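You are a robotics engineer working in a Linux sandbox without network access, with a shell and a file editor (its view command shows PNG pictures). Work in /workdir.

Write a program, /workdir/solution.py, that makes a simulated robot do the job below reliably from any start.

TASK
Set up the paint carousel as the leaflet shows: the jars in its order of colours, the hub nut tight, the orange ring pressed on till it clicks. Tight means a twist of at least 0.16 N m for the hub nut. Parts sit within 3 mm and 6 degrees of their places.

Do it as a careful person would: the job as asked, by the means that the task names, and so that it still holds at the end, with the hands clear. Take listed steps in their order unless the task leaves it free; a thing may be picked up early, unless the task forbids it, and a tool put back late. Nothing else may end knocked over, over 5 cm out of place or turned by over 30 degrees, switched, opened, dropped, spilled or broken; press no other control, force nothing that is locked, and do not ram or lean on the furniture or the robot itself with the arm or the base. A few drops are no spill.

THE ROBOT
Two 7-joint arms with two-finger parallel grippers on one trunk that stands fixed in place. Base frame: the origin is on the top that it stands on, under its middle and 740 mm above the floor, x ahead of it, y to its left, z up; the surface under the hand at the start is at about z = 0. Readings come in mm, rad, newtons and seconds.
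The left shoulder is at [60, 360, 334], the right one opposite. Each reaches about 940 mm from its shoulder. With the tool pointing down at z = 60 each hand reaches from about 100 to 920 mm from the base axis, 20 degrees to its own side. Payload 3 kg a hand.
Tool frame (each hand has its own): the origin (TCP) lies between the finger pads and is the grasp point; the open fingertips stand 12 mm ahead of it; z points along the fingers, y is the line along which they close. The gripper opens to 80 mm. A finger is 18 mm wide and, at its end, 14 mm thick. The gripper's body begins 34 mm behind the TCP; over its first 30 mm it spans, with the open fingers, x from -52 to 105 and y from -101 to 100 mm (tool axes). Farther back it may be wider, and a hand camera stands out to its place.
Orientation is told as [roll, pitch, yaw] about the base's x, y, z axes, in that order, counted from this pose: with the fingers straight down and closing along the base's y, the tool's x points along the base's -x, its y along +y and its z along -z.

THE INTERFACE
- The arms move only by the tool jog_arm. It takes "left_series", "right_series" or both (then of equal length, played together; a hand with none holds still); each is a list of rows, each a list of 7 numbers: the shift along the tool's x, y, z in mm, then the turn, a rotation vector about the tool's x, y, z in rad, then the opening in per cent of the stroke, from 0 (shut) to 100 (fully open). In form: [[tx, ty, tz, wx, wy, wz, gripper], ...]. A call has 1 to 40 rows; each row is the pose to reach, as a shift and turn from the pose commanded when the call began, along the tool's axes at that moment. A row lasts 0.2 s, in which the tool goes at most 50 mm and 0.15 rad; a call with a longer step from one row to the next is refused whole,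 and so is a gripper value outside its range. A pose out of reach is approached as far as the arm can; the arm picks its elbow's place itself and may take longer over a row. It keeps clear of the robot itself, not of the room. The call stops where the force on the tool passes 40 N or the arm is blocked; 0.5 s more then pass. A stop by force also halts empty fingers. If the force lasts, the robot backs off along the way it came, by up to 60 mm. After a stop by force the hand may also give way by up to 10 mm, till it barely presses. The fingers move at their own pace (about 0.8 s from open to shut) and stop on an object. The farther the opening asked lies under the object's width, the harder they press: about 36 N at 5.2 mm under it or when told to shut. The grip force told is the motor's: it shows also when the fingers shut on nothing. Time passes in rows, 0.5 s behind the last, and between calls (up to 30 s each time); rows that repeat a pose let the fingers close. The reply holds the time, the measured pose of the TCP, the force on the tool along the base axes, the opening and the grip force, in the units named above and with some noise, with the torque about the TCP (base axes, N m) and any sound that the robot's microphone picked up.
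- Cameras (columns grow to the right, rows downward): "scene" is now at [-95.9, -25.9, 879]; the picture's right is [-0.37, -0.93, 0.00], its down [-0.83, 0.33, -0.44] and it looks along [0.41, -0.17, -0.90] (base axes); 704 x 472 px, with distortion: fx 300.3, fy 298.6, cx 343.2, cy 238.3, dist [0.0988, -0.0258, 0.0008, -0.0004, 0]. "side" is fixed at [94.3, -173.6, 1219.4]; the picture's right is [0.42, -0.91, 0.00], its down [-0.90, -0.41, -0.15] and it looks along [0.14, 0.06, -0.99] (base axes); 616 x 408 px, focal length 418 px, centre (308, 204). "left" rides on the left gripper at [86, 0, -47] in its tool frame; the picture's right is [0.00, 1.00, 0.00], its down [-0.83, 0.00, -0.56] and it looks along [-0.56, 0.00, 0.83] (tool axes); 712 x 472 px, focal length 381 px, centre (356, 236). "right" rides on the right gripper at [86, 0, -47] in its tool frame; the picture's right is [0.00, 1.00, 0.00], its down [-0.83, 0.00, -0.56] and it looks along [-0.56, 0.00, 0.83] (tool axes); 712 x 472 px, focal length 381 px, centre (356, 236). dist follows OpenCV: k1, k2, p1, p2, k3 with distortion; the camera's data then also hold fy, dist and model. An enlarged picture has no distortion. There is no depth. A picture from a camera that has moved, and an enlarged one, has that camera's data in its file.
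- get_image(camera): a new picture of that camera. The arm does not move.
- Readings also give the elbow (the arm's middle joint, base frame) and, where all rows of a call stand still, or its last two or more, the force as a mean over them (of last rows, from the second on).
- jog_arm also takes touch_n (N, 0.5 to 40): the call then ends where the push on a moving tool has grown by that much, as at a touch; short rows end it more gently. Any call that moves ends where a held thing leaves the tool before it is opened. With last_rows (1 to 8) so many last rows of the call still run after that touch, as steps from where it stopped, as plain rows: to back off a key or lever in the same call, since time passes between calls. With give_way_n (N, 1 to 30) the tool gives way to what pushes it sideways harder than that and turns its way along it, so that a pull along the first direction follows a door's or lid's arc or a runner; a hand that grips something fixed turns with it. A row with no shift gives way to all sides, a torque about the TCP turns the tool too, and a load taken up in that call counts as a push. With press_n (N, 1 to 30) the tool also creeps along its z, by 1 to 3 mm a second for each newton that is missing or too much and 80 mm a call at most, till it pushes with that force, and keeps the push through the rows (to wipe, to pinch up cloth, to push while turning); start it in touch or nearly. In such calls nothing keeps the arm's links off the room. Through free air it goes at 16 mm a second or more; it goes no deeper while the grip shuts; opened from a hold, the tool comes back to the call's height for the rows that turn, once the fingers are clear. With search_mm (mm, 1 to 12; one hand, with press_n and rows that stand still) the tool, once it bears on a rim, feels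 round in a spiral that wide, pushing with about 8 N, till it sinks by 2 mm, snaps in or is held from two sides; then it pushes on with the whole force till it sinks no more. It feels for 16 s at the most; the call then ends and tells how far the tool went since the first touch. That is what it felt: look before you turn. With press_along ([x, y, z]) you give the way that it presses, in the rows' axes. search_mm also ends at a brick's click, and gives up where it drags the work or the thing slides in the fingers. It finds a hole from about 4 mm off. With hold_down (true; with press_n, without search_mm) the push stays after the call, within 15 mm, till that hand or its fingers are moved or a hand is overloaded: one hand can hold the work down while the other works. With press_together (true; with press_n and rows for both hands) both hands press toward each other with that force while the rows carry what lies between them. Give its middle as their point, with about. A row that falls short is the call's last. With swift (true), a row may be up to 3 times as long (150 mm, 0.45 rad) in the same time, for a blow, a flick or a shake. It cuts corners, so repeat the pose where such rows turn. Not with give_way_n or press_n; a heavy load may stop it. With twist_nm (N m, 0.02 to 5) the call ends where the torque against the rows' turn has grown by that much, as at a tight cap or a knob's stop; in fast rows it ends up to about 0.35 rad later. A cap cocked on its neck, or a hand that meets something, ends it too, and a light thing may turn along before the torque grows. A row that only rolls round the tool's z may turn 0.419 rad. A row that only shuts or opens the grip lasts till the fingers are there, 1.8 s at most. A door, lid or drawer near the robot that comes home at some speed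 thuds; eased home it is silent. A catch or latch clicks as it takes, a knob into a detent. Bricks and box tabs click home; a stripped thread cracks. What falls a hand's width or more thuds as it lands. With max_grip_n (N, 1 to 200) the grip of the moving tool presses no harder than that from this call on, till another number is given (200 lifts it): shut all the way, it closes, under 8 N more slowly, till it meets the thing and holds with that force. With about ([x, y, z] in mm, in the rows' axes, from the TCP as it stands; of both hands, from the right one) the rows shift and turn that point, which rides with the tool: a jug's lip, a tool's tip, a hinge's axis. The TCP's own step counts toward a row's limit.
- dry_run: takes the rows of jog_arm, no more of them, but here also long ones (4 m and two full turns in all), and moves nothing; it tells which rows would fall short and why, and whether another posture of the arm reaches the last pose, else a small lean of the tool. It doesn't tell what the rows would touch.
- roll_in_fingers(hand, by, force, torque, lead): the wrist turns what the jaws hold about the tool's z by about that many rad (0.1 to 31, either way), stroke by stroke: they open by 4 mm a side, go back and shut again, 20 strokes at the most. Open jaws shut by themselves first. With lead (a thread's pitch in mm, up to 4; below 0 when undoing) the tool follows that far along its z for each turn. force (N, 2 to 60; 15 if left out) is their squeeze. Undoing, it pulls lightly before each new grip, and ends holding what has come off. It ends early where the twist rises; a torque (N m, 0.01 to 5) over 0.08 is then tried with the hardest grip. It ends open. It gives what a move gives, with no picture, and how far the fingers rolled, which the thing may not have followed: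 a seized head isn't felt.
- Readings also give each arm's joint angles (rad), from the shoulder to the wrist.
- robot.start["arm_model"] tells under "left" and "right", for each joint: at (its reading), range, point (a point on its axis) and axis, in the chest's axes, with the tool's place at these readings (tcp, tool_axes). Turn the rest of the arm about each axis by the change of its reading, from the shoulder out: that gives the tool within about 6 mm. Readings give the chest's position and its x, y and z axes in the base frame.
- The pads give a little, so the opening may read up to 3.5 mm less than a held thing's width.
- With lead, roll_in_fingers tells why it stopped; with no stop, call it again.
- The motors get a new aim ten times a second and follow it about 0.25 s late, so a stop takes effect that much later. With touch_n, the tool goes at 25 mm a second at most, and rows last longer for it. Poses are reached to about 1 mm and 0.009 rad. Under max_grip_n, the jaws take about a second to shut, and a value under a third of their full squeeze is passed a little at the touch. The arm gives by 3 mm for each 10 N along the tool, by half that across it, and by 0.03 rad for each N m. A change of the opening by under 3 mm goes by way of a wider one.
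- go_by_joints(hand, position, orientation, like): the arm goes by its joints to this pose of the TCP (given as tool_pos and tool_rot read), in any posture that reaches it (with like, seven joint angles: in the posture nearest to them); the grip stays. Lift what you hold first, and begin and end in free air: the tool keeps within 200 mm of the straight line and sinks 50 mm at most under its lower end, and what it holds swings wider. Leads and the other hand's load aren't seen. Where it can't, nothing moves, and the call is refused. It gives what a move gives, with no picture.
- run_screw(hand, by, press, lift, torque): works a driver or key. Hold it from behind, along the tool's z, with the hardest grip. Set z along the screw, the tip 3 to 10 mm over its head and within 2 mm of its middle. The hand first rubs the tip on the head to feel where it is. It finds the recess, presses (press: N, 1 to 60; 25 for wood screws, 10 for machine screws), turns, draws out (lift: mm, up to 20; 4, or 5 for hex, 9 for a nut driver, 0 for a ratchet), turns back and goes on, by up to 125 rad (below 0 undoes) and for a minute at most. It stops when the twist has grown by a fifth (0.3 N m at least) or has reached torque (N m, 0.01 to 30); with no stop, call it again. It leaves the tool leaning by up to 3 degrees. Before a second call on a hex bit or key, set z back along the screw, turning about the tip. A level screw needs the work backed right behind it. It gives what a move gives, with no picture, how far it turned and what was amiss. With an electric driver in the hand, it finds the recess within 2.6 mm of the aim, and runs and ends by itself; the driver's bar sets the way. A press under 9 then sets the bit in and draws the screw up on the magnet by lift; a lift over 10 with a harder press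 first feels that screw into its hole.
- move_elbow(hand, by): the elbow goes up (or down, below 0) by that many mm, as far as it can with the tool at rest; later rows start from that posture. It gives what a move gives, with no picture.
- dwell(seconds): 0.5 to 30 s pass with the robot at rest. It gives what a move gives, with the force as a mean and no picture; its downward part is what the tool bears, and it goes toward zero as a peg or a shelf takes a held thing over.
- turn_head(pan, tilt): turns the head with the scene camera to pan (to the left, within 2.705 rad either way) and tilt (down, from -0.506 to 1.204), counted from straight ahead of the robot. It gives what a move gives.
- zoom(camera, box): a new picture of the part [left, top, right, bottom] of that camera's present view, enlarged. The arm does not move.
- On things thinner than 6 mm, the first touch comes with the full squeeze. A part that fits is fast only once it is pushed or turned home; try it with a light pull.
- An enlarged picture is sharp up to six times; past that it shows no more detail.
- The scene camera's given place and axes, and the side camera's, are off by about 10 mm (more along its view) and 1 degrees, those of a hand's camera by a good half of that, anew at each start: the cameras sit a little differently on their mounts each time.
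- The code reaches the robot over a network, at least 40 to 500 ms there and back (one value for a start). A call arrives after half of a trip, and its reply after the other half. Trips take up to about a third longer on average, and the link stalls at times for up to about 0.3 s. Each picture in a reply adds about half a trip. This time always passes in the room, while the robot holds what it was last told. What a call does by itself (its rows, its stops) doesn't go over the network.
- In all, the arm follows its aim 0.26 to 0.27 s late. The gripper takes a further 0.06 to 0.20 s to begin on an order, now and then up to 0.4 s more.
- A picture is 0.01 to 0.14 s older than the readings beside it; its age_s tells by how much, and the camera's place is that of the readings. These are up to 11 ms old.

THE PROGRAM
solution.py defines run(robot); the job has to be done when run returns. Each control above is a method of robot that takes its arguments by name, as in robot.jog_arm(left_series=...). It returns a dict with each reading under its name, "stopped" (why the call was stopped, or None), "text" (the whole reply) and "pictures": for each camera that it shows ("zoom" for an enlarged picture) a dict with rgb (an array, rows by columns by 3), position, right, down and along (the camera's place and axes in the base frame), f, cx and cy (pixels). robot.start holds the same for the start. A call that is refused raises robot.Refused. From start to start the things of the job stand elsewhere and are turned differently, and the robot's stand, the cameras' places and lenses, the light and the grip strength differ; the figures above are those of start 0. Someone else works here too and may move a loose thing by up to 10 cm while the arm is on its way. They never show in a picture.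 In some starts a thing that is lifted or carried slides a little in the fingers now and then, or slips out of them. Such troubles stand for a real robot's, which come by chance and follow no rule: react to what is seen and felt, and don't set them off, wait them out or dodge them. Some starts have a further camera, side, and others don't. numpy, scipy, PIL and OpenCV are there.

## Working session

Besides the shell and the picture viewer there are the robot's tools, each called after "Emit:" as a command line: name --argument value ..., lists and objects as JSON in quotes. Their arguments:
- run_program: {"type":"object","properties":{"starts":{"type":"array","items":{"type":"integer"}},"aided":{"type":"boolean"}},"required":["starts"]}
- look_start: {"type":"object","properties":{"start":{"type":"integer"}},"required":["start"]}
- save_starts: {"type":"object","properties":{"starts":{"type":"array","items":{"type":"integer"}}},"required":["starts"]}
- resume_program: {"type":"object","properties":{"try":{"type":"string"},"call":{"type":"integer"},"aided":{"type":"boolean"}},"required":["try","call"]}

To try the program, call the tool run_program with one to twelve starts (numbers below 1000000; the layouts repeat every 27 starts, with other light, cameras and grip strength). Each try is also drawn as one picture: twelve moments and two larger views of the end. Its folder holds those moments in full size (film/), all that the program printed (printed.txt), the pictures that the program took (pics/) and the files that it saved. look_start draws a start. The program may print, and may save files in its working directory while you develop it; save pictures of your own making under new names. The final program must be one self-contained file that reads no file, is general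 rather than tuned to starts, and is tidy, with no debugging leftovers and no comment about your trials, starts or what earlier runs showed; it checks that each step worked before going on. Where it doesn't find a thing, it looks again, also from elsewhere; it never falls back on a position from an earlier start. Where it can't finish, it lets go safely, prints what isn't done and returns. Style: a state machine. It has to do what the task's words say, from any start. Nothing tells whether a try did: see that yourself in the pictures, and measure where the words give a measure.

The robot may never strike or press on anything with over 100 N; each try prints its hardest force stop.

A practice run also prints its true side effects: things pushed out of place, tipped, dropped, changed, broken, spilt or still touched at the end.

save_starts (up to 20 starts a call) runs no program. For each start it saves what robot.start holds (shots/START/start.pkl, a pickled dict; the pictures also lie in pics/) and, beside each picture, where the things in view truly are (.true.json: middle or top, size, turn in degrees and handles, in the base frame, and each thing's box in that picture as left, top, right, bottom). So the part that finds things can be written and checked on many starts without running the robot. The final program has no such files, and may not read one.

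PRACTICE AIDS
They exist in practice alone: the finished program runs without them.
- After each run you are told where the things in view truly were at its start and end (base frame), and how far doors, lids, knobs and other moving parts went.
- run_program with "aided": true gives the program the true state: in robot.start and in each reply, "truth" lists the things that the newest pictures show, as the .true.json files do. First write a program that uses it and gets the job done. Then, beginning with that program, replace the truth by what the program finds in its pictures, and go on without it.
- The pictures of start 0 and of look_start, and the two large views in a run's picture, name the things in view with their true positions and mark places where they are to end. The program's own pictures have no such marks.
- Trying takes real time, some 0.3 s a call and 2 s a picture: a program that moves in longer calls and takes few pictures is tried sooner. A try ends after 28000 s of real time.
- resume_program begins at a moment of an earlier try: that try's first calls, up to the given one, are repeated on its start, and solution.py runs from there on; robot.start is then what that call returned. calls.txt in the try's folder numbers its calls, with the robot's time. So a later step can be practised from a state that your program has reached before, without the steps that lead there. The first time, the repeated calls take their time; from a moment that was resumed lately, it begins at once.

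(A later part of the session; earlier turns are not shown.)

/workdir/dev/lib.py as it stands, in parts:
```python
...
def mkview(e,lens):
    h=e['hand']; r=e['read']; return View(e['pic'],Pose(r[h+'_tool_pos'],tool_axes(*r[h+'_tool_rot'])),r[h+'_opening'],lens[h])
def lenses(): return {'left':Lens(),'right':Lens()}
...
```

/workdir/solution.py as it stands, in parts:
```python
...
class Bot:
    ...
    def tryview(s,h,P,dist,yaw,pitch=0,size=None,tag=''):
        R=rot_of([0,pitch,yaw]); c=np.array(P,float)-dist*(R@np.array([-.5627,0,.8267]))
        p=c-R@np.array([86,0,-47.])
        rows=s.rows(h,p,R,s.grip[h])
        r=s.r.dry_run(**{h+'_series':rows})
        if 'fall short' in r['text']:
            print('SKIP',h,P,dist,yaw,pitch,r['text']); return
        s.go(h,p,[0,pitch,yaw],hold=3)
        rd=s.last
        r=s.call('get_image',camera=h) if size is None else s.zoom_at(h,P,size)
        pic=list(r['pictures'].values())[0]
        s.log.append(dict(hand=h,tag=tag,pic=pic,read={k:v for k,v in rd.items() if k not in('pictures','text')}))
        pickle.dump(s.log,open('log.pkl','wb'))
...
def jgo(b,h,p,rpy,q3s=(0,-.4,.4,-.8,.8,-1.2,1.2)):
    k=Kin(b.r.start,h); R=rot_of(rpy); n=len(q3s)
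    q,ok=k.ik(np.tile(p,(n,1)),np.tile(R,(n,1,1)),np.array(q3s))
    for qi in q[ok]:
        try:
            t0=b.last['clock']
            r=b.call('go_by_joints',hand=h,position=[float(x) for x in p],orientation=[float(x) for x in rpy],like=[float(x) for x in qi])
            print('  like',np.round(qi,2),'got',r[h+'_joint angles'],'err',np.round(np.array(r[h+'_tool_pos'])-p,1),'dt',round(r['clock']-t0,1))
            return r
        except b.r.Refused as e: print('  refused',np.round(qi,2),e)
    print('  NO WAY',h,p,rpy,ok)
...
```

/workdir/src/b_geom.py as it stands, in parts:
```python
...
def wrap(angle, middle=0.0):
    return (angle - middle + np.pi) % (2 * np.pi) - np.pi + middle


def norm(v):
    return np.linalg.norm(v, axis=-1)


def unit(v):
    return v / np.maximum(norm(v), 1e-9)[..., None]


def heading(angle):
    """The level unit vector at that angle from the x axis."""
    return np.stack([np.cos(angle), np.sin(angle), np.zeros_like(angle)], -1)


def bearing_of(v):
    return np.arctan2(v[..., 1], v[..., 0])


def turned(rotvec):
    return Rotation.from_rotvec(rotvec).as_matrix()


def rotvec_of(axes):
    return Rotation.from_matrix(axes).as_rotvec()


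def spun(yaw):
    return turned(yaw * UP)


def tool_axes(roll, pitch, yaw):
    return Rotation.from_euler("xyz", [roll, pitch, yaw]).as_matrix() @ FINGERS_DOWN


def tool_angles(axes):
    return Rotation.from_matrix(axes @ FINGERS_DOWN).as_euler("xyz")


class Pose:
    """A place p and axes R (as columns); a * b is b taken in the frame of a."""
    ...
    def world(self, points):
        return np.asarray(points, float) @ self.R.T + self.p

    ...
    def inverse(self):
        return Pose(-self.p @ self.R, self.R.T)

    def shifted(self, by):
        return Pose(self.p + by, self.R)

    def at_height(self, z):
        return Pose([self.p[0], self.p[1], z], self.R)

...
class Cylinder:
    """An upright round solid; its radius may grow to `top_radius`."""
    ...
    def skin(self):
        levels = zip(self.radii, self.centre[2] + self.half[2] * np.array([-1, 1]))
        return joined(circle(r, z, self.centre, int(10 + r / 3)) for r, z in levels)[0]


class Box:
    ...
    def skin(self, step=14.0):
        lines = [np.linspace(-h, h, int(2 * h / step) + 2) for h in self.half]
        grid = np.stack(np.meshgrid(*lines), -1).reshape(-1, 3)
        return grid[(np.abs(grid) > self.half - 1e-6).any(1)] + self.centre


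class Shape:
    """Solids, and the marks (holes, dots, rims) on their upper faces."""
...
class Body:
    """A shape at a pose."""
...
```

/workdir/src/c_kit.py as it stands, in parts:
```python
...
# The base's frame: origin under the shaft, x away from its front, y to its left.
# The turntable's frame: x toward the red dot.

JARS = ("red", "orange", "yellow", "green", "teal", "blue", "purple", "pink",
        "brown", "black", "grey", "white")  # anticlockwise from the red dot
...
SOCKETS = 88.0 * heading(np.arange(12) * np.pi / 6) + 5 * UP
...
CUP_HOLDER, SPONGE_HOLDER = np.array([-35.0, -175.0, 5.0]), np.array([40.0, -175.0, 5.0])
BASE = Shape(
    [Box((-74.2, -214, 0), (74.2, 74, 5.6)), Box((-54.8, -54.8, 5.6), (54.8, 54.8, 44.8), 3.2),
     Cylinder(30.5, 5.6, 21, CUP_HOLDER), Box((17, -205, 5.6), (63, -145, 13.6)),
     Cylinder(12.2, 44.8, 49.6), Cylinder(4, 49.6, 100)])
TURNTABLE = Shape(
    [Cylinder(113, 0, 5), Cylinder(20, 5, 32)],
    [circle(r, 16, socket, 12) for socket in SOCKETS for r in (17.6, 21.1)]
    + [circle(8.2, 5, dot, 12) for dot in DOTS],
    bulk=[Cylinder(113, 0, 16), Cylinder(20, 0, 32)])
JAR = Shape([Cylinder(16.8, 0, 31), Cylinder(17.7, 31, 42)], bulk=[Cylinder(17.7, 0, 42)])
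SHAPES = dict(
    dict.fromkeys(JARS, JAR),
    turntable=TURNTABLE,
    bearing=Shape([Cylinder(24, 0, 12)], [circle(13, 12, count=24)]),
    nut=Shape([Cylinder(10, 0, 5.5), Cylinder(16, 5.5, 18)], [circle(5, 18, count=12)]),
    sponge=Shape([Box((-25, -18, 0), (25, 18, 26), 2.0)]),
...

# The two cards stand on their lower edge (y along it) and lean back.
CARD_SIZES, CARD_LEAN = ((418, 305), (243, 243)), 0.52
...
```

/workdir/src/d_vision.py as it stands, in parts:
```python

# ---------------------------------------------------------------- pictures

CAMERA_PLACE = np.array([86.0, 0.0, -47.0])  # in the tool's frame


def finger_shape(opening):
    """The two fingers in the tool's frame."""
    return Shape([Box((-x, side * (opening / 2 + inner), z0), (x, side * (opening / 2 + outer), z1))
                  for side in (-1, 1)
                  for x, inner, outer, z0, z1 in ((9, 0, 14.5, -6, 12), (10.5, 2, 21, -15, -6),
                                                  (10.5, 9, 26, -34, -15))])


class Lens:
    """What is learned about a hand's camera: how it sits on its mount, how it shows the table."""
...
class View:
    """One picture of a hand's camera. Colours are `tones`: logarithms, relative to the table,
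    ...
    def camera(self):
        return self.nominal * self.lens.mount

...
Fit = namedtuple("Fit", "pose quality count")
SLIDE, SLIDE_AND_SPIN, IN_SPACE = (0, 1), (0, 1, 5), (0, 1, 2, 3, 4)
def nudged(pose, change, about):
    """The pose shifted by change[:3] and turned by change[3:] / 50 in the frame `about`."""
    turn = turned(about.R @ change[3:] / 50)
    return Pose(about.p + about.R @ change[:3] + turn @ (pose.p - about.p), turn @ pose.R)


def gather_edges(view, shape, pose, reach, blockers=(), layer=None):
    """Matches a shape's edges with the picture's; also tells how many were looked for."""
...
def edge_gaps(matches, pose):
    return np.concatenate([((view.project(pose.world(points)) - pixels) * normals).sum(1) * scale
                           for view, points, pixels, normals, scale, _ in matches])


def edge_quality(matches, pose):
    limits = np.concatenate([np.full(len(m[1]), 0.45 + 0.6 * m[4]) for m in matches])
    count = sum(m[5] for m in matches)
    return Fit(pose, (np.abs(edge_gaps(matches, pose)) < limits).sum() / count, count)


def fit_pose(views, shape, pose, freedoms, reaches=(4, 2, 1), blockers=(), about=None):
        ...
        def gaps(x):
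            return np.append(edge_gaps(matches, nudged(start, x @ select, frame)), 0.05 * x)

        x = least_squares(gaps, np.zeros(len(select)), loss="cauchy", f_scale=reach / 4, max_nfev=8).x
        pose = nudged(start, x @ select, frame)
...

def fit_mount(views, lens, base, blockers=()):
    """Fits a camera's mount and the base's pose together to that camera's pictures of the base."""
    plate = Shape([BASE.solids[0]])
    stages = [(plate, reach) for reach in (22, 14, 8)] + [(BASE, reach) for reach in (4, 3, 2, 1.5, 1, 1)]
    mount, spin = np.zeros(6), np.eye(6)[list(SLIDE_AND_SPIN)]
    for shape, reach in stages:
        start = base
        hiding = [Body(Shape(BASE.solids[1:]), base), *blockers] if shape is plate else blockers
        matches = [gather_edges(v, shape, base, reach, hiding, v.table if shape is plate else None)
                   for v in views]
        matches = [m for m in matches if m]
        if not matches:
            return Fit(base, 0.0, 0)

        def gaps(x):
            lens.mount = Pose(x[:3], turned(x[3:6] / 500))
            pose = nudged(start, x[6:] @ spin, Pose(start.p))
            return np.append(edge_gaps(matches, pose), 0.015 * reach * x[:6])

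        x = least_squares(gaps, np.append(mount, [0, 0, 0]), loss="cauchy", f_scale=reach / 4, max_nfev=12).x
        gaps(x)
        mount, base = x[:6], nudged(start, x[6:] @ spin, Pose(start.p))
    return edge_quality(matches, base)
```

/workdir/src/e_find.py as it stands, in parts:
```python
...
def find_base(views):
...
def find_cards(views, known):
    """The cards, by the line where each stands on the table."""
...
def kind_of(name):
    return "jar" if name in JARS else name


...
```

View /workdir/v/a.png

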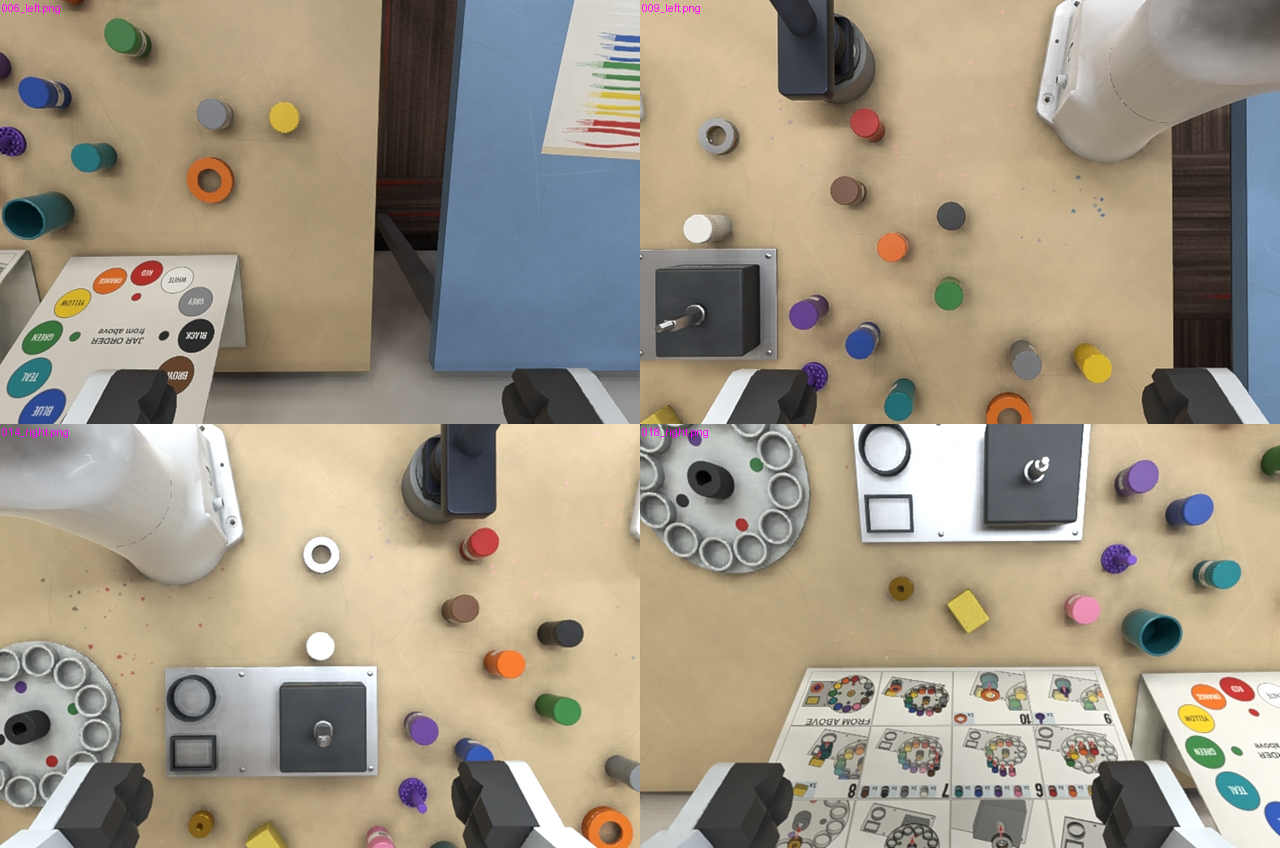

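```bash
cd /workdir && python3 - <<'E'
import re
s=open('src/d_vision.py').read()
a=s.index('def fit_mount')
s=s[:a]+'''def fit_mount(views, lens, base, blockers=()):
    """Fits a camera's mount and the base's pose together to that camera's pictures of the base."""
    plate = Shape([BASE.solids[0]])
    stages = [(plate, reach) for reach in (22, 14, 8)] + [(BASE, reach) for reach in (4, 3, 2, 1.5, 1, 1)]
    mount, spin = np.zeros(6), np.eye(6)[list(SLIDE_AND_SPIN)]
    for shape, reach in stages:
        start = base
        hiding = [Body(Shape(BASE.solids[1:]), base), *blockers] if shape is plate else blockers
        matches = [gather_edges(v, shape, base, reach, hiding, v.table if shape is plate else None)
                   for v in views]
        matches = [m for m in matches if m]
        if not matches:
            return Fit(base, 0.0, 0)

        def gaps(x):
            lens.mount = Pose(x[:3], turned(x[3:6] / 500))
            pose = nudged(start, x[6:] @ spin, Pose(start.p))
            return np.append(softened(edge_gaps(matches, pose), reach / 4), reach * x[:6] / MOUNT_PLAY)

        x = least_squares(gaps, np.append(mount, [0, 0, 0]), max_nfev=12).x
        gaps(x)
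        mount, base = x[:6], nudged(start, x[6:] @ spin, Pose(start.p))
    return edge_quality(matches, base)
'''
s=s.replace('''def edge_quality(''','''def softened(gaps, scale):
    """The gaps with the wild ones made harmless to a least-squares fit."""
    return np.sign(gaps) * scale * np.sqrt(np.log1p((gaps / scale) ** 2))


def edge_quality(''')
s=s.replace('''            return np.append(edge_gaps(matches, nudged(start, x @ select, frame)), 0.05 * x)

        x = least_squares(gaps, np.zeros(len(select)), loss="cauchy", f_scale=reach / 4, max_nfev=8).x''','''            return np.append(softened(edge_gaps(matches, nudged(start, x @ select, frame)), reach / 4), 0.05 * x)

        x = least_squares(gaps, np.zeros(len(select)), max_nfev=8).x''')
s=s.replace('''CAMERA_PLACE = np.array([86.0, 0.0, -47.0])  # in the tool's frame
''','''CAMERA_PLACE = np.array([86.0, 0.0, -47.0])  # in the tool's frame
CAMERA_AIM = np.array([-0.5627, 0.0, 0.8267])
MOUNT_PLAY = np.array([12.0, 12.0, 30.0, 12.0, 12.0, 12.0])  # how freely a mount's fit may stray
''')
open('src/d_vision.py','w').write(s)
E
cat > src/f_arm.py <<'E'

# ---------------------------------------------------------------- the arms

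class Trouble(Exception):
    """A step did not go as planned."""


def subdivided(path, step, turn=0.13):
    """The poses after the first of a path, at most `step` and `turn` apart."""
    poses = []
    for a, b in zip(path, path[1:]):
        rotation = rotvec_of(a.R.T @ b.R)
        count = int(max(norm(b.p - a.p) / step, norm(rotation) / turn)) + 1
        poses += [Pose(a.p + share * (b.p - a.p), a.R @ turned(share * rotation))
                  for share in np.arange(1, count + 1) / count]
    return poses


def offset(a, b):
    """How far apart two poses are: distance and angle."""
    return norm(a.p - b.p), norm(rotvec_of(a.R.T @ b.R))


def camera_pose(target, distance, yaw, pitch=0.0):
    """The tool's pose from which its camera looks at that point."""
    axes = tool_axes(0, pitch, yaw)
    return Pose(target - axes @ (distance * CAMERA_AIM + CAMERA_PLACE), axes)


class Arm:
    """One arm with its gripper and camera."""

    STROKE = 80.0
    WRIST_MIDDLE, WRIST_SPAN = -0.785, 2.86  # of the left arm; the right one is its mirror image

    def __init__(self, robot, side):
        self.robot, self.side, self.reply = robot, side, robot.start
        self.sign = 1 if side == "left" else -1
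        self.shoulder = np.array([60.0, 360.0 * self.sign, 0.0])
        self.rest = self.from_polar([484, 1.05 * self.sign, 410, 0, 0, 0])
        self.lens, self.aim, self.sounds = Lens(), self.STROKE, []

    def read(self, name):
        return np.array(self.reply[f"{self.side}_{name}"])

    @property
    def pose(self):
        return Pose(self.read("tool_pos"), tool_axes(*self.read("tool_rot")))

    @property
    def opening(self):
        return float(self.read("opening"))

    def polar(self, pose):
        """Radius and azimuth about the shoulder, height, roll, pitch and the wrist's turn."""
        d, (roll, pitch, yaw) = pose.p - self.shoulder, tool_angles(pose.R)
        azimuth = bearing_of(d)
        return np.array([norm(d[:2]), azimuth, d[2], roll, pitch,
                         wrap(yaw - azimuth, self.WRIST_MIDDLE * self.sign)])

    def from_polar(self, polar):
        radius, azimuth, z, roll, pitch, wrist = polar
        return Pose(self.shoulder + radius * heading(azimuth) + z * UP, tool_axes(roll, pitch, wrist + azimuth))

    def swing(self, a, b):
        """A path round the shoulder between two polar poses; the wrist stays within its range."""
        count = int(max(abs(b[1] - a[1]) / 0.4, abs(b[5] - a[5]) / 1.5)) + 1
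        return [self.from_polar(a + (b - a) * (k + 1) / count) for k in range(count)]

    def series(self, rows):
        return {f"{self.side}_series": [[*map(float, row), 100 * self.aim / self.STROKE] for row in rows]}

    def rows_through(self, poses):
        rows, turn, back = [], np.zeros(3), self.pose.inverse()
        for pose in poses:
            local = back * pose
            ways = rotvec_of(local.R) + 2 * np.pi * np.arange(-1, 2)[:, None] * unit(rotvec_of(local.R))
            turn = ways[norm(ways - turn).argmin()]
            rows.append([*local.p, *turn])
        return rows

    def note(self, reply):
        self.reply = reply
        self.sounds += re.findall(r"heard: (.*)", reply["text"])
        return reply["stopped"]

    def jog(self, rows, **options):
        """Plays rows of shift and turn; returns why they stopped early, if they did."""
        return self.note(self.robot.jog_arm(**self.series(rows), **options))

    def falls_short(self, path):
        """The indices of the poses on a path that the arm would not reach."""
        try:
            text = self.robot.dry_run(**self.series(self.rows_through(path)))["text"]
        except self.robot.Refused:
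            return [0]
        if "fall short" not in text:
            return []
        return sorted({int(n) - 1 for n in re.findall(r"row (\d+)", text)}) or [0]

    def follow(self, path, step=42.0, **options):
        """Moves along a path; returns why it stopped early, if it did."""
        while path:
            poses = subdivided([self.pose, *path], step)
            now, path = poses[:38], poses[38:]
            stopped = self.jog(self.rows_through(now + now[-1:]), **options)
            if stopped:
                return stopped
            distance, angle = offset(self.pose, now[-1])
            if distance > 12 or angle > 0.06:
                raise Trouble(f"the {self.side} arm fell short of its aim")
        return None

    def go(self, path, step=42.0, **options):
        stopped = self.follow(path, step, **options)
        if stopped:
            raise Trouble(f"the {self.side} arm was stopped: {stopped}")

    def settle(self, pose, within=0.7):
        """Takes out what is left between the tool and a pose near by."""
        for _ in range(2):
            distance, angle = offset(self.pose.at_height(pose.p[2]), pose)
            if distance > within or angle > 0.01:
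                self.go([pose])

    def press(self, force, **options):
        """Pushes down with that force, on the spot."""
        if self.pose.R[2, 2] > -0.999:
            options["press_along"] = [float(v) for v in -UP @ self.pose.R]
        return self.jog([np.zeros(6)] * 8, press_n=force, **options)

    def open(self, width):
        self.aim = min(width, self.STROKE)
        self.jog([np.zeros(6)])

    def shut(self, force):
        self.aim = 0.0
        self.jog([np.zeros(6)] * 2, max_grip_n=force)

    def look(self):
        picture = self.robot.get_image(camera=self.side)["pictures"][self.side]
        return View(picture, self.pose, self.opening, self.lens)

    def straighten(self):
        """At rest, takes the posture with the elbow upright."""
        if abs(self.read("joint angles")[2]) > 0.3:
            try:
                self.note(self.robot.go_by_joints(
                    hand=self.side, position=self.rest.p.tolist(), orientation=tool_angles(self.rest.R).tolist(),
                    like=[-1.05, -0.24, 0.0, 2.13, 0.0, 1.25, 0.0]))
            except self.robot.Refused:
                self.note(self.robot.move_elbow(hand=self.side, by=150))
E
cat > src/g_room.py <<'E'

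# ---------------------------------------------------------------- the room

HAND = Shape([Box((-20, -102, -110), (20, 102, -34)), Box((-53, -18, -82), (-20, 18, -45)),
              Box((20, -15, -83), (112, 15, -44)), Box((-25, -103, -155), (25, 103, -113)),
              Cylinder(50, -215, -108), Cylinder(100, -370, -215)])
MAST = Shape([Cylinder(50, 0, 30), Box((-40, -25, 30), (72, 25, 104)),
              Cylinder(22, 104, 200, (-16, 0)), Cylinder(24, 200, 320, (-36, 0))])
ARM_FOOT = Shape([Box((-160, -98, 0), (5, 98, 20)), Cylinder(78, 0, 215), Cylinder(120, 215, 400)])
ROBOT = [Body(MAST, Pose([0, 0, 0]))] + [Body(ARM_FOOT, Pose([60, y, 0])) for y in (-360, 360)]

TRAVEL_HEIGHT = 172.0  # of the tool; what it holds then passes over the shaft and the jars
HOVER = 62.0  # over a grasp or a release, where the camera checks it


def hand_points(opening):
    return np.concatenate([finger_shape(min(opening, Arm.STROKE)).skin, HAND.skin])


def clearance(path, points, bodies, enough=25.0):
    """How near these points of the tool come to the bodies along a path, up to `enough`."""
    swept = np.concatenate([pose.world(points) for pose in path[:1] + subdivided(path, 22.0, 0.2)])
    gap = enough if swept[:, 2].min() > 1.5 else 0.0
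    for body in bodies:
        reach = np.hypot(body.shape.radius, body.shape.height / 2) + gap
        near = swept[norm(swept - body.middle) < reach]
        if len(near):
            gap = min(gap, body.distance(near).min())
    return gap


class Room:
    """Where things are believed to be."""

    def __init__(self):
        self.base, self.cards, self.parts = None, [], {}

    def fixed(self):
        return ROBOT + self.cards + ([Body(BASE, self.base)] if self.base else [])

    def body(self, name):
        return Body(SHAPES[name], self.parts[name])

    def bodies(self, but=()):
        return self.fixed() + [self.body(name) for name in self.parts if name not in but]

    def place_of(self, name, mounted=None):
        """Where the leaflet wants a part; the jars go by the turntable as it sits."""
        if name in JARS:
            index = JARS.index(name)
            return (mounted or self.parts["turntable"]) * Pose(SOCKETS[index], spun(index * np.pi / 6))
        return self.base * PLACES[name]

    def carousel(self):
        """The bodies that the turntable and its jars will be."""
        mounted = self.place_of("turntable")
        return [Body(TURNTABLE, mounted)] + [Body(JAR, self.place_of(name, mounted)) for name in JARS]


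# ---------------------------------------------------------------- planning

Way = namedtuple("Way", "route ladder")  # to the top of the ladder; down the ladder to its last pose
Move = namedtuple("Move", "arm way_in way_over")


def ladders(arm, pose, rise=HOVER):
    """Ways down to a pose from the travel height: straight, from farther out, from ahead."""
    hover = pose.shifted(rise * UP)
    top = hover.at_height(max(TRAVEL_HEIGHT, hover.p[2] + 1))
    outward = unit((pose.p - arm.shoulder) * [1, 1, 0])
    return [[top.shifted(shift), hover, pose] for shift in (0 * UP, 90 * outward, 100 * LEVEL[0])]


def routes(arm, start, end):
    """Ways between two poses at the travel height or over it: direct, or turning in the open."""
    a, b = arm.polar(start), arm.polar(end)
    azimuth = arm.sign * np.clip(arm.sign * (a[1] + b[1]) / 2, -0.7, 0.9)
    c, d = (np.array([460, azimuth, max(a[2], b[2], 230), *pose[3:]]) for pose in (a, b))
    return arm.swing(a, b), arm.swing(a, c) + arm.swing(c, d) + arm.swing(d, b)


def find_way(arm, before, pose, points, bodies, rise=HOVER):
    """A way to a pose that keeps clear and that the arm can go after the path `before`."""
    start = before[-1] if before else arm.pose
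    down = ladders(arm, pose, rise)
    for ladder, open_turn in ((down[0], 0), (down[0], 1), (down[1], 1), (down[2], 1)):
        route = routes(arm, start, ladder[0])[open_turn]
        if min(clearance([start] + route, points, bodies), clearance(ladder[:2], points, bodies)) < 5:
            continue
        path = before + route + ladder[1:]
        short = arm.falls_short(path)
        if not short:
            return Way(route, ladder)
        if short[0] >= len(path) - 2:
            break
    return None


def awkwardness(arm, pose):
    """How far from its ease a pose takes the arm; infinite where it is not worth asking."""
    radius, azimuth, _, _, pitch, wrist = arm.polar(pose)
    twist = abs(wrist - Arm.WRIST_MIDDLE * arm.sign)
    wrist_radius = norm((pose.world(-250 * UP) - arm.shoulder)[:2])
    if not 215 < wrist_radius < 900 or radius > 930:
        return np.inf
    return (max(340 - wrist_radius, 0) / 30 + max(wrist_radius - 650, 0) / 80 + 4 * max(twist - 2.3, 0)
            + 0.15 * twist + 4 * max(-arm.sign * azimuth - 1.15, 0) + 3 * abs(pitch))


def grasps(name, pose, tilts):
    """Poses of the tool that hold a standing part."""
    height, count = GRIPS[kind_of(name)].height, 2 if name == "sponge" else 24
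    return [Pose(pose.world(height * UP), tool_axes(0, tilt, pose.yaw + k * 2 * np.pi / count))
            for tilt in tilts for k in range(count)]


def rated(arm, poses, points, bodies):
    """(cost, pose) of those poses that the hand can come straight down to, the best first."""
    options = []
    for pose in poses:
        cost = awkwardness(arm, pose)
        if cost < np.inf:
            gap = clearance([pose, pose.shifted(HOVER * UP)], points, bodies)
            if gap > 3:
                options.append((cost + 40 / gap, pose))
    return sorted(options, key=lambda option: option[0])


def likeness_turns(name):
    """The turns about its axis that leave a part looking the same."""
    count = {"turntable": 1, "sponge": 2}.get(name, 24)
    return [Pose([0, 0, 0], spun(k * 2 * np.pi / count)) for k in range(count)]


def pose_key(pose):
    return tuple(np.round(np.append(pose.p / 4, 20 * pose.R[:2])).astype(int))


class Planner:
    """Finds how one arm takes a part from where it is to one of some goals."""

    def __init__(self, arm, room, name, goals, picks):
        self.arm, self.part = arm, room.body(name)
        self.others = room.bodies(but=[name])
        grip = GRIPS[kind_of(name)]
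        self.open_hand, self.let_go_hand = hand_points(grip.wide), hand_points(grip.loose)
        self.pairs, ratings = [], {}
        for goal in goals:
            beside = self.apart_from(Body(self.part.shape, goal))
            for pick_cost, pick in picks:
                for turn in likeness_turns(name):
                    put = goal * turn * self.part.pose.inverse() * pick
                    if pose_key(put) not in ratings:
                        ratings[pose_key(put)] = rated(arm, [put], self.let_go_hand, beside)
                    for put_cost, _ in ratings[pose_key(put)]:
                        wrist_travel = abs(arm.polar(put)[5] - arm.polar(pick)[5])
                        self.pairs.append((pick_cost + put_cost + 0.15 * wrist_travel, pick, put))
        self.pairs.sort(key=lambda pair: pair[0])

    def apart_from(self, body):
        """The other bodies, but for those that this one rests on."""
        return [other for other in self.others if other.distance(body.skin()).min() > 4]

    @property
    def cost(self):
        return self.pairs[0][0] if self.pairs else np.inf

    def search(self, patience=14):
        ways_in, failed = {}, set()
        for _, pick, put in self.pairs:
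            if pose_key(pick) in failed or pose_key(put) in failed:
                continue
            if len(failed) >= patience:
                break
            if pose_key(pick) not in ways_in:
                ways_in[pose_key(pick)] = find_way(self.arm, [], pick, self.open_hand, self.others)
            way_in = ways_in[pose_key(pick)]
            if not way_in:
                failed.add(pose_key(pick))
                continue
            loaded = np.concatenate([self.let_go_hand, pick.local(self.part.skin())])
            before = way_in.route + way_in.ladder[1:] + way_in.ladder[1::-1]
            way_over = find_way(self.arm, before, put, loaded, self.others)
            if way_over:
                return Move(self.arm, way_in, way_over)
            failed.add(pose_key(put))
        return None
E
cat > src/h_job.py <<'E'

# ---------------------------------------------------------------- the job

# Where the cameras survey the table from: side, the camera's place, the tool's pitch.
SURVEY = [("left", (400, 380, 480), 0.35), ("left", (200, 170, 480), 0.6),
          ("right", (200, -170, 480), 0.6), ("right", (400, -250, 480), 0.35)]


class Job:
    def __init__(self, robot):
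        self.arms = {side: Arm(robot, side) for side in ("left", "right")}
        self.arm, self.room, self.views = None, Room(), []

    def use(self, arm):
        """Makes this the arm at work; the other one goes to its rest."""
        if self.arm not in (None, arm):
            self.park()
        self.arm = arm

    def park(self):
        if offset(self.arm.pose, self.arm.rest)[0] > 20:
            self.travel(self.arm.rest)
        self.arm.straighten()

    def travel(self, pose):
        """Takes the empty hand to a pose at the travel height or over it."""
        arm = self.arm
        for route in routes(arm, arm.pose, pose):
            if clearance([arm.pose] + route, hand_points(arm.aim), self.room.bodies()) > 5 \
                    and not arm.falls_short(route):
                return arm.go(route)
        raise Trouble(f"the {arm.side} arm has no way to its next pose")

    def look_from(self, pose):
        try:
            self.travel(pose)
        except Trouble:
            return []
        return [self.arm.look()]

    def wake(self):
        for arm in self.arms.values():
            arm.go([arm.pose.at_height(arm.rest.p[2])])
        for arm in sorted(self.arms.values(), key=lambda arm: -arm.sign * arm.pose.p[1]):
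            self.use(arm)
        return self.survey

    def survey(self):
        for side, place, pitch in SURVEY:
            self.use(self.arms[side])
            self.views += self.look_from(camera_pose(np.array(place), 0, 0, pitch))
        self.room.base = find_base(self.views)
        self.room.cards = find_cards(self.views, self.room.fixed())
        return self.calibrate

    def calibrate(self):
        fits = []
        for arm in (self.arms["right"], self.arms["left"]):
            self.use(arm)
            middle = self.room.base.world([0, -55, 20])
            azimuth = bearing_of(middle - arm.shoulder)
            views = []
            for wrist, distance in ((1.2, 290), (-0.3, 235), (-1.9, 290)):
                views += self.look_from(camera_pose(middle, distance, azimuth + arm.sign * wrist))
            fits.append(fit_mount(views + [v for v in self.views if v.lens is arm.lens], arm.lens, self.room.base, ROBOT))
            self.views += views
            print(arm.side, len(views), fits[-1].pose.p, fits[-1].pose.yaw, fits[-1][1:], arm.lens.mount.p, rotvec_of(arm.lens.mount.R))
        return None

    def run(self):
        state = self.wake
        while state:
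            state = state()


def run(robot):
    Job(robot).run()
E
python3 - <<'E'
s=open('/workdir/src/c_kit.py').read()
s=s.replace('''# The two cards''','''# Where the parts end, in the base's frame.
PLACES = dict(bearing=Pose(45 * UP), turntable=Pose(57 * UP, spun(np.pi)), nut=Pose(89 * UP),
              sponge=Pose(SPONGE_HOLDER, spun(np.pi / 2)), cup=Pose(CUP_HOLDER),
              scrubber=Pose(CUP_HOLDER + 4 * UP), ring=Pose(CUP_HOLDER + 46 * UP))

# How a part is held: the tool's height over its foot, its width there, the squeeze,
# the opening on the way to it and the opening that lets it go.
Grip = namedtuple("Grip", "height width force wide loose")
GRIPS = dict(bearing=Grip(17, 47.5, 25, 72, 62), turntable=Grip(22, 39.8, 200, 64, 54),
             nut=Grip(18, 31, 25, 56, 46), jar=Grip(34, 34.6, 20, 60, 48),
             sponge=Grip(25, 35.6, 10, 60, 48), cup=Grip(46, 52.4, 18, 76, 66),
             scrubber=Grip(46, 11.2, 30, 36, 26), ring=Grip(14.5, 59, 30, 80, 74))

# The two cards''')
open('/workdir/src/c_kit.py','w').write(s)
E
cat > dev/suffix.py <<'E'


# ---- dev only
import pickle as _pk, time as _tm, builtins as _bi, traceback as _tb
np.set_printoptions(precision=2,suppress=True,linewidth=200)
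_LOG=open('log.txt','w'); _T0=_tm.time(); _N=[0]; _JOB=[None]
def print(*a): _bi.print(*a,file=_LOG,flush=True)
class _Spy:
    def __init__(s,r): s.r=r; s.start=r.start; s.Refused=r.Refused; s.last=r.start; s.n=0; s.dry=0
    def __getattr__(s,name):
        def call(**k):
            try: r=getattr(s.r,name)(**k)
            except s.r.Refused as e: print('    REFUSED',name,str(e)[:200]); raise
            s.n+=1
            if name=='dry_run':
                s.dry+=1
                if 'fall short' in r['text']: print('    dry',len(list(k.values())[0]),r['text'][r['text'].index('fall short'):][:230].replace('\n',' '))
            elif name in('get_image','zoom'):
                pic=list(r['pictures'].values())[0]; _N[0]+=1
                e=dict(hand=k['camera'],pic=pic,truth=r.get('truth'),read={a:b for a,b in s.last.items() if a not in('pictures','text','truth','arm_model')},tag=_JOB[0].tag if _JOB[0] else '',name=getattr(_JOB[0],'name',None))
                ok,e['png']=cv2.imencode('.png',pic['rgb']); e['pic']={a:b for a,b in pic.items() if a!='rgb'}
                with open('views.pkl','ab') as f: _pk.dump(e,f)
                print('    pic',_N[0]-1,k['camera'])
            else:
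                s.last=r; h=k.get('hand') or ('left' if 'left_series' in k else 'right')
                x=[l for l in r['text'].split('\n') if l.startswith(('heard','stopped')) or 'out of reach' in l]
                print('   ',s.n,r['clock'],name[:3],h[0],len(k.get(h+'_series',[])),{a:b for a,b in k.items() if 'series' not in a and a not in('like','position','orientation','hand')} or '',r[h+'_tool_pos'],r[h+'_tool_rot'],'F',r[h+'_contact_force'],'Mz',r[h+'_moment'][2],'o',r[h+'_opening'],'q3',r[h+'_joint angles'][2],*[l[:130] for l in x])
            return r
        return call
def _wrap(name):
    f=getattr(Job,name)
    def g(self,*a,**k):
        self.tag=name; print(name.upper(),getattr(self,'name',''),'real %.0f'%(_tm.time()-_T0))
        try: return f(self,*a,**k)
        except Trouble as e: print('  TROUBLE',e); raise
    g.__name__=name; setattr(Job,name,g)
for _n in 'wake survey calibrate locate choose plan approach grasp carry seat set_down thread tighten snap_on release verify search recover inspect centre finish'.split():
    if hasattr(Job,_n): _wrap(_n)
def run(robot):
    spy=_Spy(robot); j=_JOB[0]=Job(spy); j.tag=''
    try: j.run()
    except Exception: print(_tb.format_exc()); _bi.print('CRASH',_tb.format_exc()[-300:])
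    finally: _pk.dump({h:(a.lens.mount.p,a.lens.mount.R,a.lens.table) for h,a in j.arms.items()}|{'base':j.room.base and (j.room.base.p,j.room.base.R)},open('state.pkl','wb'))
    print('END calls',spy.n,'dry',spy.dry,'real %.0f'%(_tm.time()-_T0))
E
cat >> dev/lib.py <<'E'
def load(run):
    L=[]
    with open(f'/workdir/runs/{run}/views.pkl','rb') as f:
        while True:
            try: e=pickle.load(f)
            except EOFError: return L
            e['pic']['rgb']=cv2.imdecode(e.pop('png'),1); L.append(e)
def calibrated(run):
    s=pickle.load(open(f'/workdir/runs/{run}/state.pkl','rb')); le=lenses()
    for h in le: le[h].mount=Pose(*s[h][:2]); le[h].table=s[h][2]
    return le,Pose(*s['base'])
E
cat > build.sh <<'E'
#!/bin/sh
cd /workdir
if [ "$1" = final ]; then cat src/*.py > solution.py; else cat src/*.py dev/suffix.py > solution.py; fi
python3 -m py_compile solution.py
E
chmod +x build.sh; ./build.sh
```

```text
(no output)
```

Emit:
run_program --starts '[0]' --aided true

```text
start 0: the program ran to its end; ended at 45 s after 30 calls; force stops 0; side effects: none; picture: runs/025_start0/film.png
truly, at the start (base frame, mm): thrust bearing middle [94.0, -160.0, 6.0], turned 36.0 degrees; turntable middle [321.0, -549.0, 16.0], turned 112.0 degrees; red paint jar middle [86.0, 46.0, 21.0], turned 6.0 degrees; orange paint jar middle [241.0, 78.0, 21.0], turned -119.0 degrees; yellow paint jar middle [392.0, 331.0, 21.0], turned 142.0 degrees; green paint jar middle [301.0, 149.0, 21.0], turned 138.0 degrees; teal paint jar middle [438.0, 85.0, 21.0], turned 11.0 degrees; blue paint jar middle [361.0, 38.0, 21.0], turned -153.0 degrees; purple paint jar middle [325.0, -32.0, 21.0], turned -44.0 degrees; pink paint jar middle [482.0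, -85.0, 21.0], turned -102.0 degrees; brown paint jar middle [170.0, 20.0, 21.0], turned 125.0 degrees; black paint jar middle [202.0, 152.0, 21.0], turned 160.0 degrees; grey paint jar middle [387.0, 245.0, 21.0], turned 169.0 degrees; white paint jar middle [216.0, -163.0, 21.0], turned 16.0 degrees; rinse cup middle [512.0, 5.0, 28.0], turned -110.0 degrees; brush scrubber middle [419.0, -37.0, 24.0], turned 84.0 degrees
truly, at the end (base frame, mm): thrust bearing middle [94.0, -160.0, 6.0], turned 36.0 degrees; turntable middle [321.0, -549.0, 16.0], turned 112.0 degrees; red paint jar middle [86.0, 46.0, 21.0], turned 6.0 degrees; orange paint jar middle [241.0, 78.0, 21.0], turned -119.0 degrees; yellow paint jar middle [392.0, 331.0, 21.0], turned 142.0 degrees; green paint jar middle [301.0, 149.0, 21.0], turned 138.0 degrees; teal paint jar middle [438.0, 85.0, 21.0], turned 11.0 degrees; blue paint jar middle [361.0, 38.0, 21.0], turned -153.0 degrees; purple paint jar middle [325.0, -32.0, 21.0], turned -44.0 degrees; pink paint jar middle [482.0, -85.0, 21.0], turned -102.0 degrees; brown paint jar middle [170.0, 20.0, 21.0], turned 125.0 degrees; black paint jar middle [202.0, 152.0, 21.0], turned 160.0 degrees; grey paint jar middle [387.0, 245.0, 21.0], turned 169.0 degrees; white paint jar middle [216.0, -163.0, 21.0], turned 16.0 degrees; rinse cup middle [512.0, 5.0, 28.0], turned -110.0 degrees; brush scrubber middle [419.0, -37.0, 24.0], turned 84.0 degrees
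CRASH park()
    ~~~~~~~~~^^
  File "solution.py", line 1091, in park
    self.travel(self.arm.rest)
    ~~~~~~~~~~~^^^^^^^^^^^^^^^
  File "solution.py", line 1101, in travel
    raise Trouble(f"the {arm.side} arm has no way to its next pose")
<run_path>.Trouble: the right arm has no way to its next pose
```

```bash
cd /workdir && cut -c1-260 runs/025_start0/log.txt
```

```text
WAKE  real 0
    1 1.3 jog l 3  [563.1, 204.3, 409.9] [0.0, 0.0, 0.0] F [-0.2, 0.0, 0.2] Mz 0.01 o 79.8 q3 0.08
    2 2.5 jog r 2  [473.8, -221.9, 409.6] [0.0, 0.0, 0.0] F [-0.9, 0.5, 0.7] Mz -0.01 o 80.0 q3 0.178
    4 6.8 jog r 17  [301.2, -780.5, 410.1] [-0.002, -0.002, -1.052] F [-0.4, 0.3, 0.1] Mz 0.02 o 80.0 q3 -0.496
    5 8.6 go_ r 0  [300.7, -779.5, 410.2] [-0.004, -0.002, -1.051] F [-0.1, -0.2, 0.5] Mz -0.03 o 80.0 q3 -0.033
SURVEY  real 4
    7 10.8 jog l 6  [464.1, 378.2, 405.9] [-0.001, 0.351, -0.002] F [0.7, -0.7, 0.7] Mz 0.0 o 79.8 q3 -0.103
    pic 0 left
    10 14.2 jog l 10  [245.1, 170.5, 392.6] [0.002, 0.599, 0.003] F [-0.4, -0.8, 0.7] Mz -0.02 o 79.8 q3 0.197
    pic 1 left
    13 19.8 jog l 21  [299.9, 780.2, 409.4] [0.004, 0.002, 1.049] F [0.4, 0.5, 0.2] Mz -0.05 o 79.8 q3 -0.555
    14 21.7 go_ l 0  [301.2, 779.5, 410.1] [0.002, 0.002, 1.047] F [0.4, -0.3, -0.3] Mz -0.01 o 79.8 q3 -0.037
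    16 26.9 jog r 21  [243.7, -169.5, 394.3] [0.007, 0.597, 0.002] F [0.0, 0.8, 0.1] Mz -0.01 o 80.0 q3 0.581
    pic 2 right
    19 29.9 jog r 8  [464.8, -249.9, 406.3] [-0.003, 0.349, 0.0] F [-0.1, 0.0, -0.4] Mz -0.03 o 80.0 q3 0.595
    pic 3 right
CALIBRATE  real 23
    22 38.8 jog r 9  [261.4, -172.4, 212.8] [0.0, 0.003, -0.71] F [0.1, -0.7, 0.9] Mz -0.04 o 80.0 q3 0.934
    pic 4 right
    25 43.0 jog r 13  [289.5, -252.8, 168.7] [0.0, 0.007, 0.791] F [-0.2, 0.4, 0.6] Mz 0.0 o 80.0 q3 1.407
    pic 5 right
    dry 2 fall short: row 1 (row 1: the arm would meet the robot's body; short by 37.0 mm and 0.611 rad; another posture of the arm reaches the last pose)
    dry 4 fall short: row 1 (row 1: the arm would meet the robot's body; short by 209.0 mm and 0.087 rad; another posture of the arm reaches the last pose)
right 2 [ 320.34 -159.99    0.  ] 0.0003868943901769627 (np.float64(0.7175245098039216), 1632) [5.11 1.47 8.25] [-0.01 -0.    0.  ]
    dry 4 fall short: row 1, 2, 3, 4 (row 1: the arm would meet the robot's body; short by 122.0 mm and 0.419 rad; another posture of the arm reaches the last pose)
    dry 5 fall short: row 1, 2, 3, 4, 5 (row 1: the arm would meet the robot's body; short by 183.0 mm and 0.349 rad; another posture of the arm reaches the last pose)
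  TROUBLE the right arm has no way to its next pose
Traceback (most recent call last):
  File "solution.py", line 1187, in run
    try: j.run()
         ~~~~~^^
  File "solution.py", line 1142, in run
    state = state()
  File "solution.py", line 1180, in g
    try: return f(self,*a,**k)
                ~^^^^^^^^^^^^^
  File "solution.py", line 1128, in calibrate
    self.use(arm)
    ~~~~~~~~^^^^^
  File "solution.py", line 1086, in use
    self.park()
    ~~~~~~~~~^^
  File "solution.py", line 1091, in park
    self.travel(self.arm.rest)
    ~~~~~~~~~~~^^^^^^^^^^^^^^^
  File "solution.py", line 1101, in travel
    raise Trouble(f"the {arm.side} arm has no way to its next pose")
<run_path>.Trouble: the right arm has no way to its next pose

END calls 30 dry 12 real 32
```

```bash
cd /workdir
python3 - <<'E'
s=open('src/f_arm.py').read()
a=s.index('    def straighten(self):')
s=s[:a].rstrip()+'\n'
s=s.replace('''    def falls_short(self, path):
        """The indices of the poses on a path that the arm would not reach."""
        try:
            text = self.robot.dry_run(**self.series(self.rows_through(path)))["text"]
        except self.robot.Refused:
            return [0]
        if "fall short" not in text:
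            return []
        return sorted({int(n) - 1 for n in re.findall(r"row (\\d+)", text)}) or [0]
''','''    def rehearse(self, path):
        try:
            return self.robot.dry_run(**self.series(self.rows_through(path)))["text"]
        except self.robot.Refused:
            return "it would fall short"

    def can_follow(self, path):
        return "fall short" not in self.rehearse(path)

    def can_reach(self, pose):
        """Whether any posture reaches that pose."""
        verdict = self.rehearse([pose])
        return "fall short" not in verdict or "another posture of the arm reaches" in verdict

    def jump(self, pose):
        """Goes to a pose by the joints, into the posture with the elbow upright, if it can."""
        radius, azimuth, z, _, _, wrist = self.polar(pose)
        shoulder, elbow = (radius - 470) / 370 - (z - 190) / 800, 2.45 - (radius - 470) / 245 - (z - 190) / 800
        like = [-azimuth * self.sign, shoulder, 0, elbow, 0, np.pi - shoulder - elbow, wrist * self.sign]
        try:
            self.note(self.robot.go_by_joints(hand=self.side, position=pose.p.tolist(), like=[float(q) for q in like],
                                              orientation=tool_angles(pose.R).tolist()))
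        except self.robot.Refused:
            return False
        return offset(self.pose, pose)[0] < 10
''')
open('src/f_arm.py','w').write(s)
s=open('src/h_job.py').read()
s=s.replace('''        if offset(self.arm.pose, self.arm.rest)[0] > 20:
            self.travel(self.arm.rest)
        self.arm.straighten()
''','''        if offset(self.arm.pose, self.arm.rest)[0] > 20 and not self.travel(self.arm.rest):
            raise Trouble(f"the {self.arm.side} arm has no way to its rest")
''')
a=s.index('    def travel('); b=s.index('    def wake(')
s=s[:a]+'''    def travel(self, pose):
        """Takes the empty hand to a pose at the travel height or over it, if there is a way."""
        arm, bodies = self.arm, self.room.bodies()
        points = hand_points(arm.aim)
        here, there = clearance([arm.pose], points, bodies), clearance([pose], points, bodies)
        for stops in routes(arm, arm.pose, pose):
            path = arm.swing([arm.pose] + stops)
            if there > 5 and clearance([arm.pose] + path, points, bodies) >= min(here, there) - 3:
                if all(arm.jump(stop) for stop in stops):
                    return True
                path = arm.swing([arm.pose] + stops)
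                if arm.can_follow(path):
                    arm.go(path)
                    return True
        return False

    def look_from(self, pose):
        return [self.arm.look()] if self.arm.can_reach(pose) and self.travel(pose) else []

'''+s[b:]
s=s.replace('''            middle = self.room.base.world([0, -55, 20])
            azimuth = bearing_of(middle - arm.shoulder)
            views = []
            for wrist, distance in ((1.2, 290), (-0.3, 235), (-1.9, 290)):
                views += self.look_from(camera_pose(middle, distance, azimuth + arm.sign * wrist))
''','''            radius, azimuth = arm.polar(self.room.base * Pose([0, -55, 0]))[:2]
            views = []
            for wrist, z in ((1.4, 220), (-0.2, 185), (-1.8, 220)):
                views += self.look_from(arm.from_polar([max(radius, 350), azimuth, z, 0, 0.25, arm.sign * wrist]))
''')
open('src/h_job.py','w').write(s)
s=open('src/f_arm.py').read()
a=s.index('    def swing('); b=s.index('    def series(')
s=s[:a]+'''    def swing(self, stops):
        """A path round the shoulder, after the first of these poses; the wrist stays within its range."""
        path, polars = [], [self.polar(stop) for stop in stops]
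        for a, b in zip(polars, polars[1:]):
            count = int(max(abs(b[1] - a[1]) / 0.4, abs(b[5] - a[5]) / 1.5)) + 1
            path += [self.from_polar(a + (b - a) * (k + 1) / count) for k in range(count)]
        return path

'''+s[b:]
open('src/f_arm.py','w').write(s)
s=open('src/g_room.py').read()
s=s.replace('''    """Ways between two poses at the travel height or over it: direct, or turning in the open."""''','''    """The stops between two poses at the travel height or over it: direct, or turning in the open."""''')
s=s.replace('''    c, d = (np.array([460, azimuth, max(a[2], b[2], 230), *pose[3:]]) for pose in (a, b))
    return arm.swing(a, b), arm.swing(a, c) + arm.swing(c, d) + arm.swing(d, b)''','''    return [end], [arm.from_polar([460, azimuth, max(a[2], b[2], 230), *pose[3:]]) for pose in (a, b)] + [end]''')
s=s.replace("TRAVEL_HEIGHT = 172.0","TRAVEL_HEIGHT = 185.0")
open('src/g_room.py','w').write(s)
E
./build.sh
```

```text
(no output)
```

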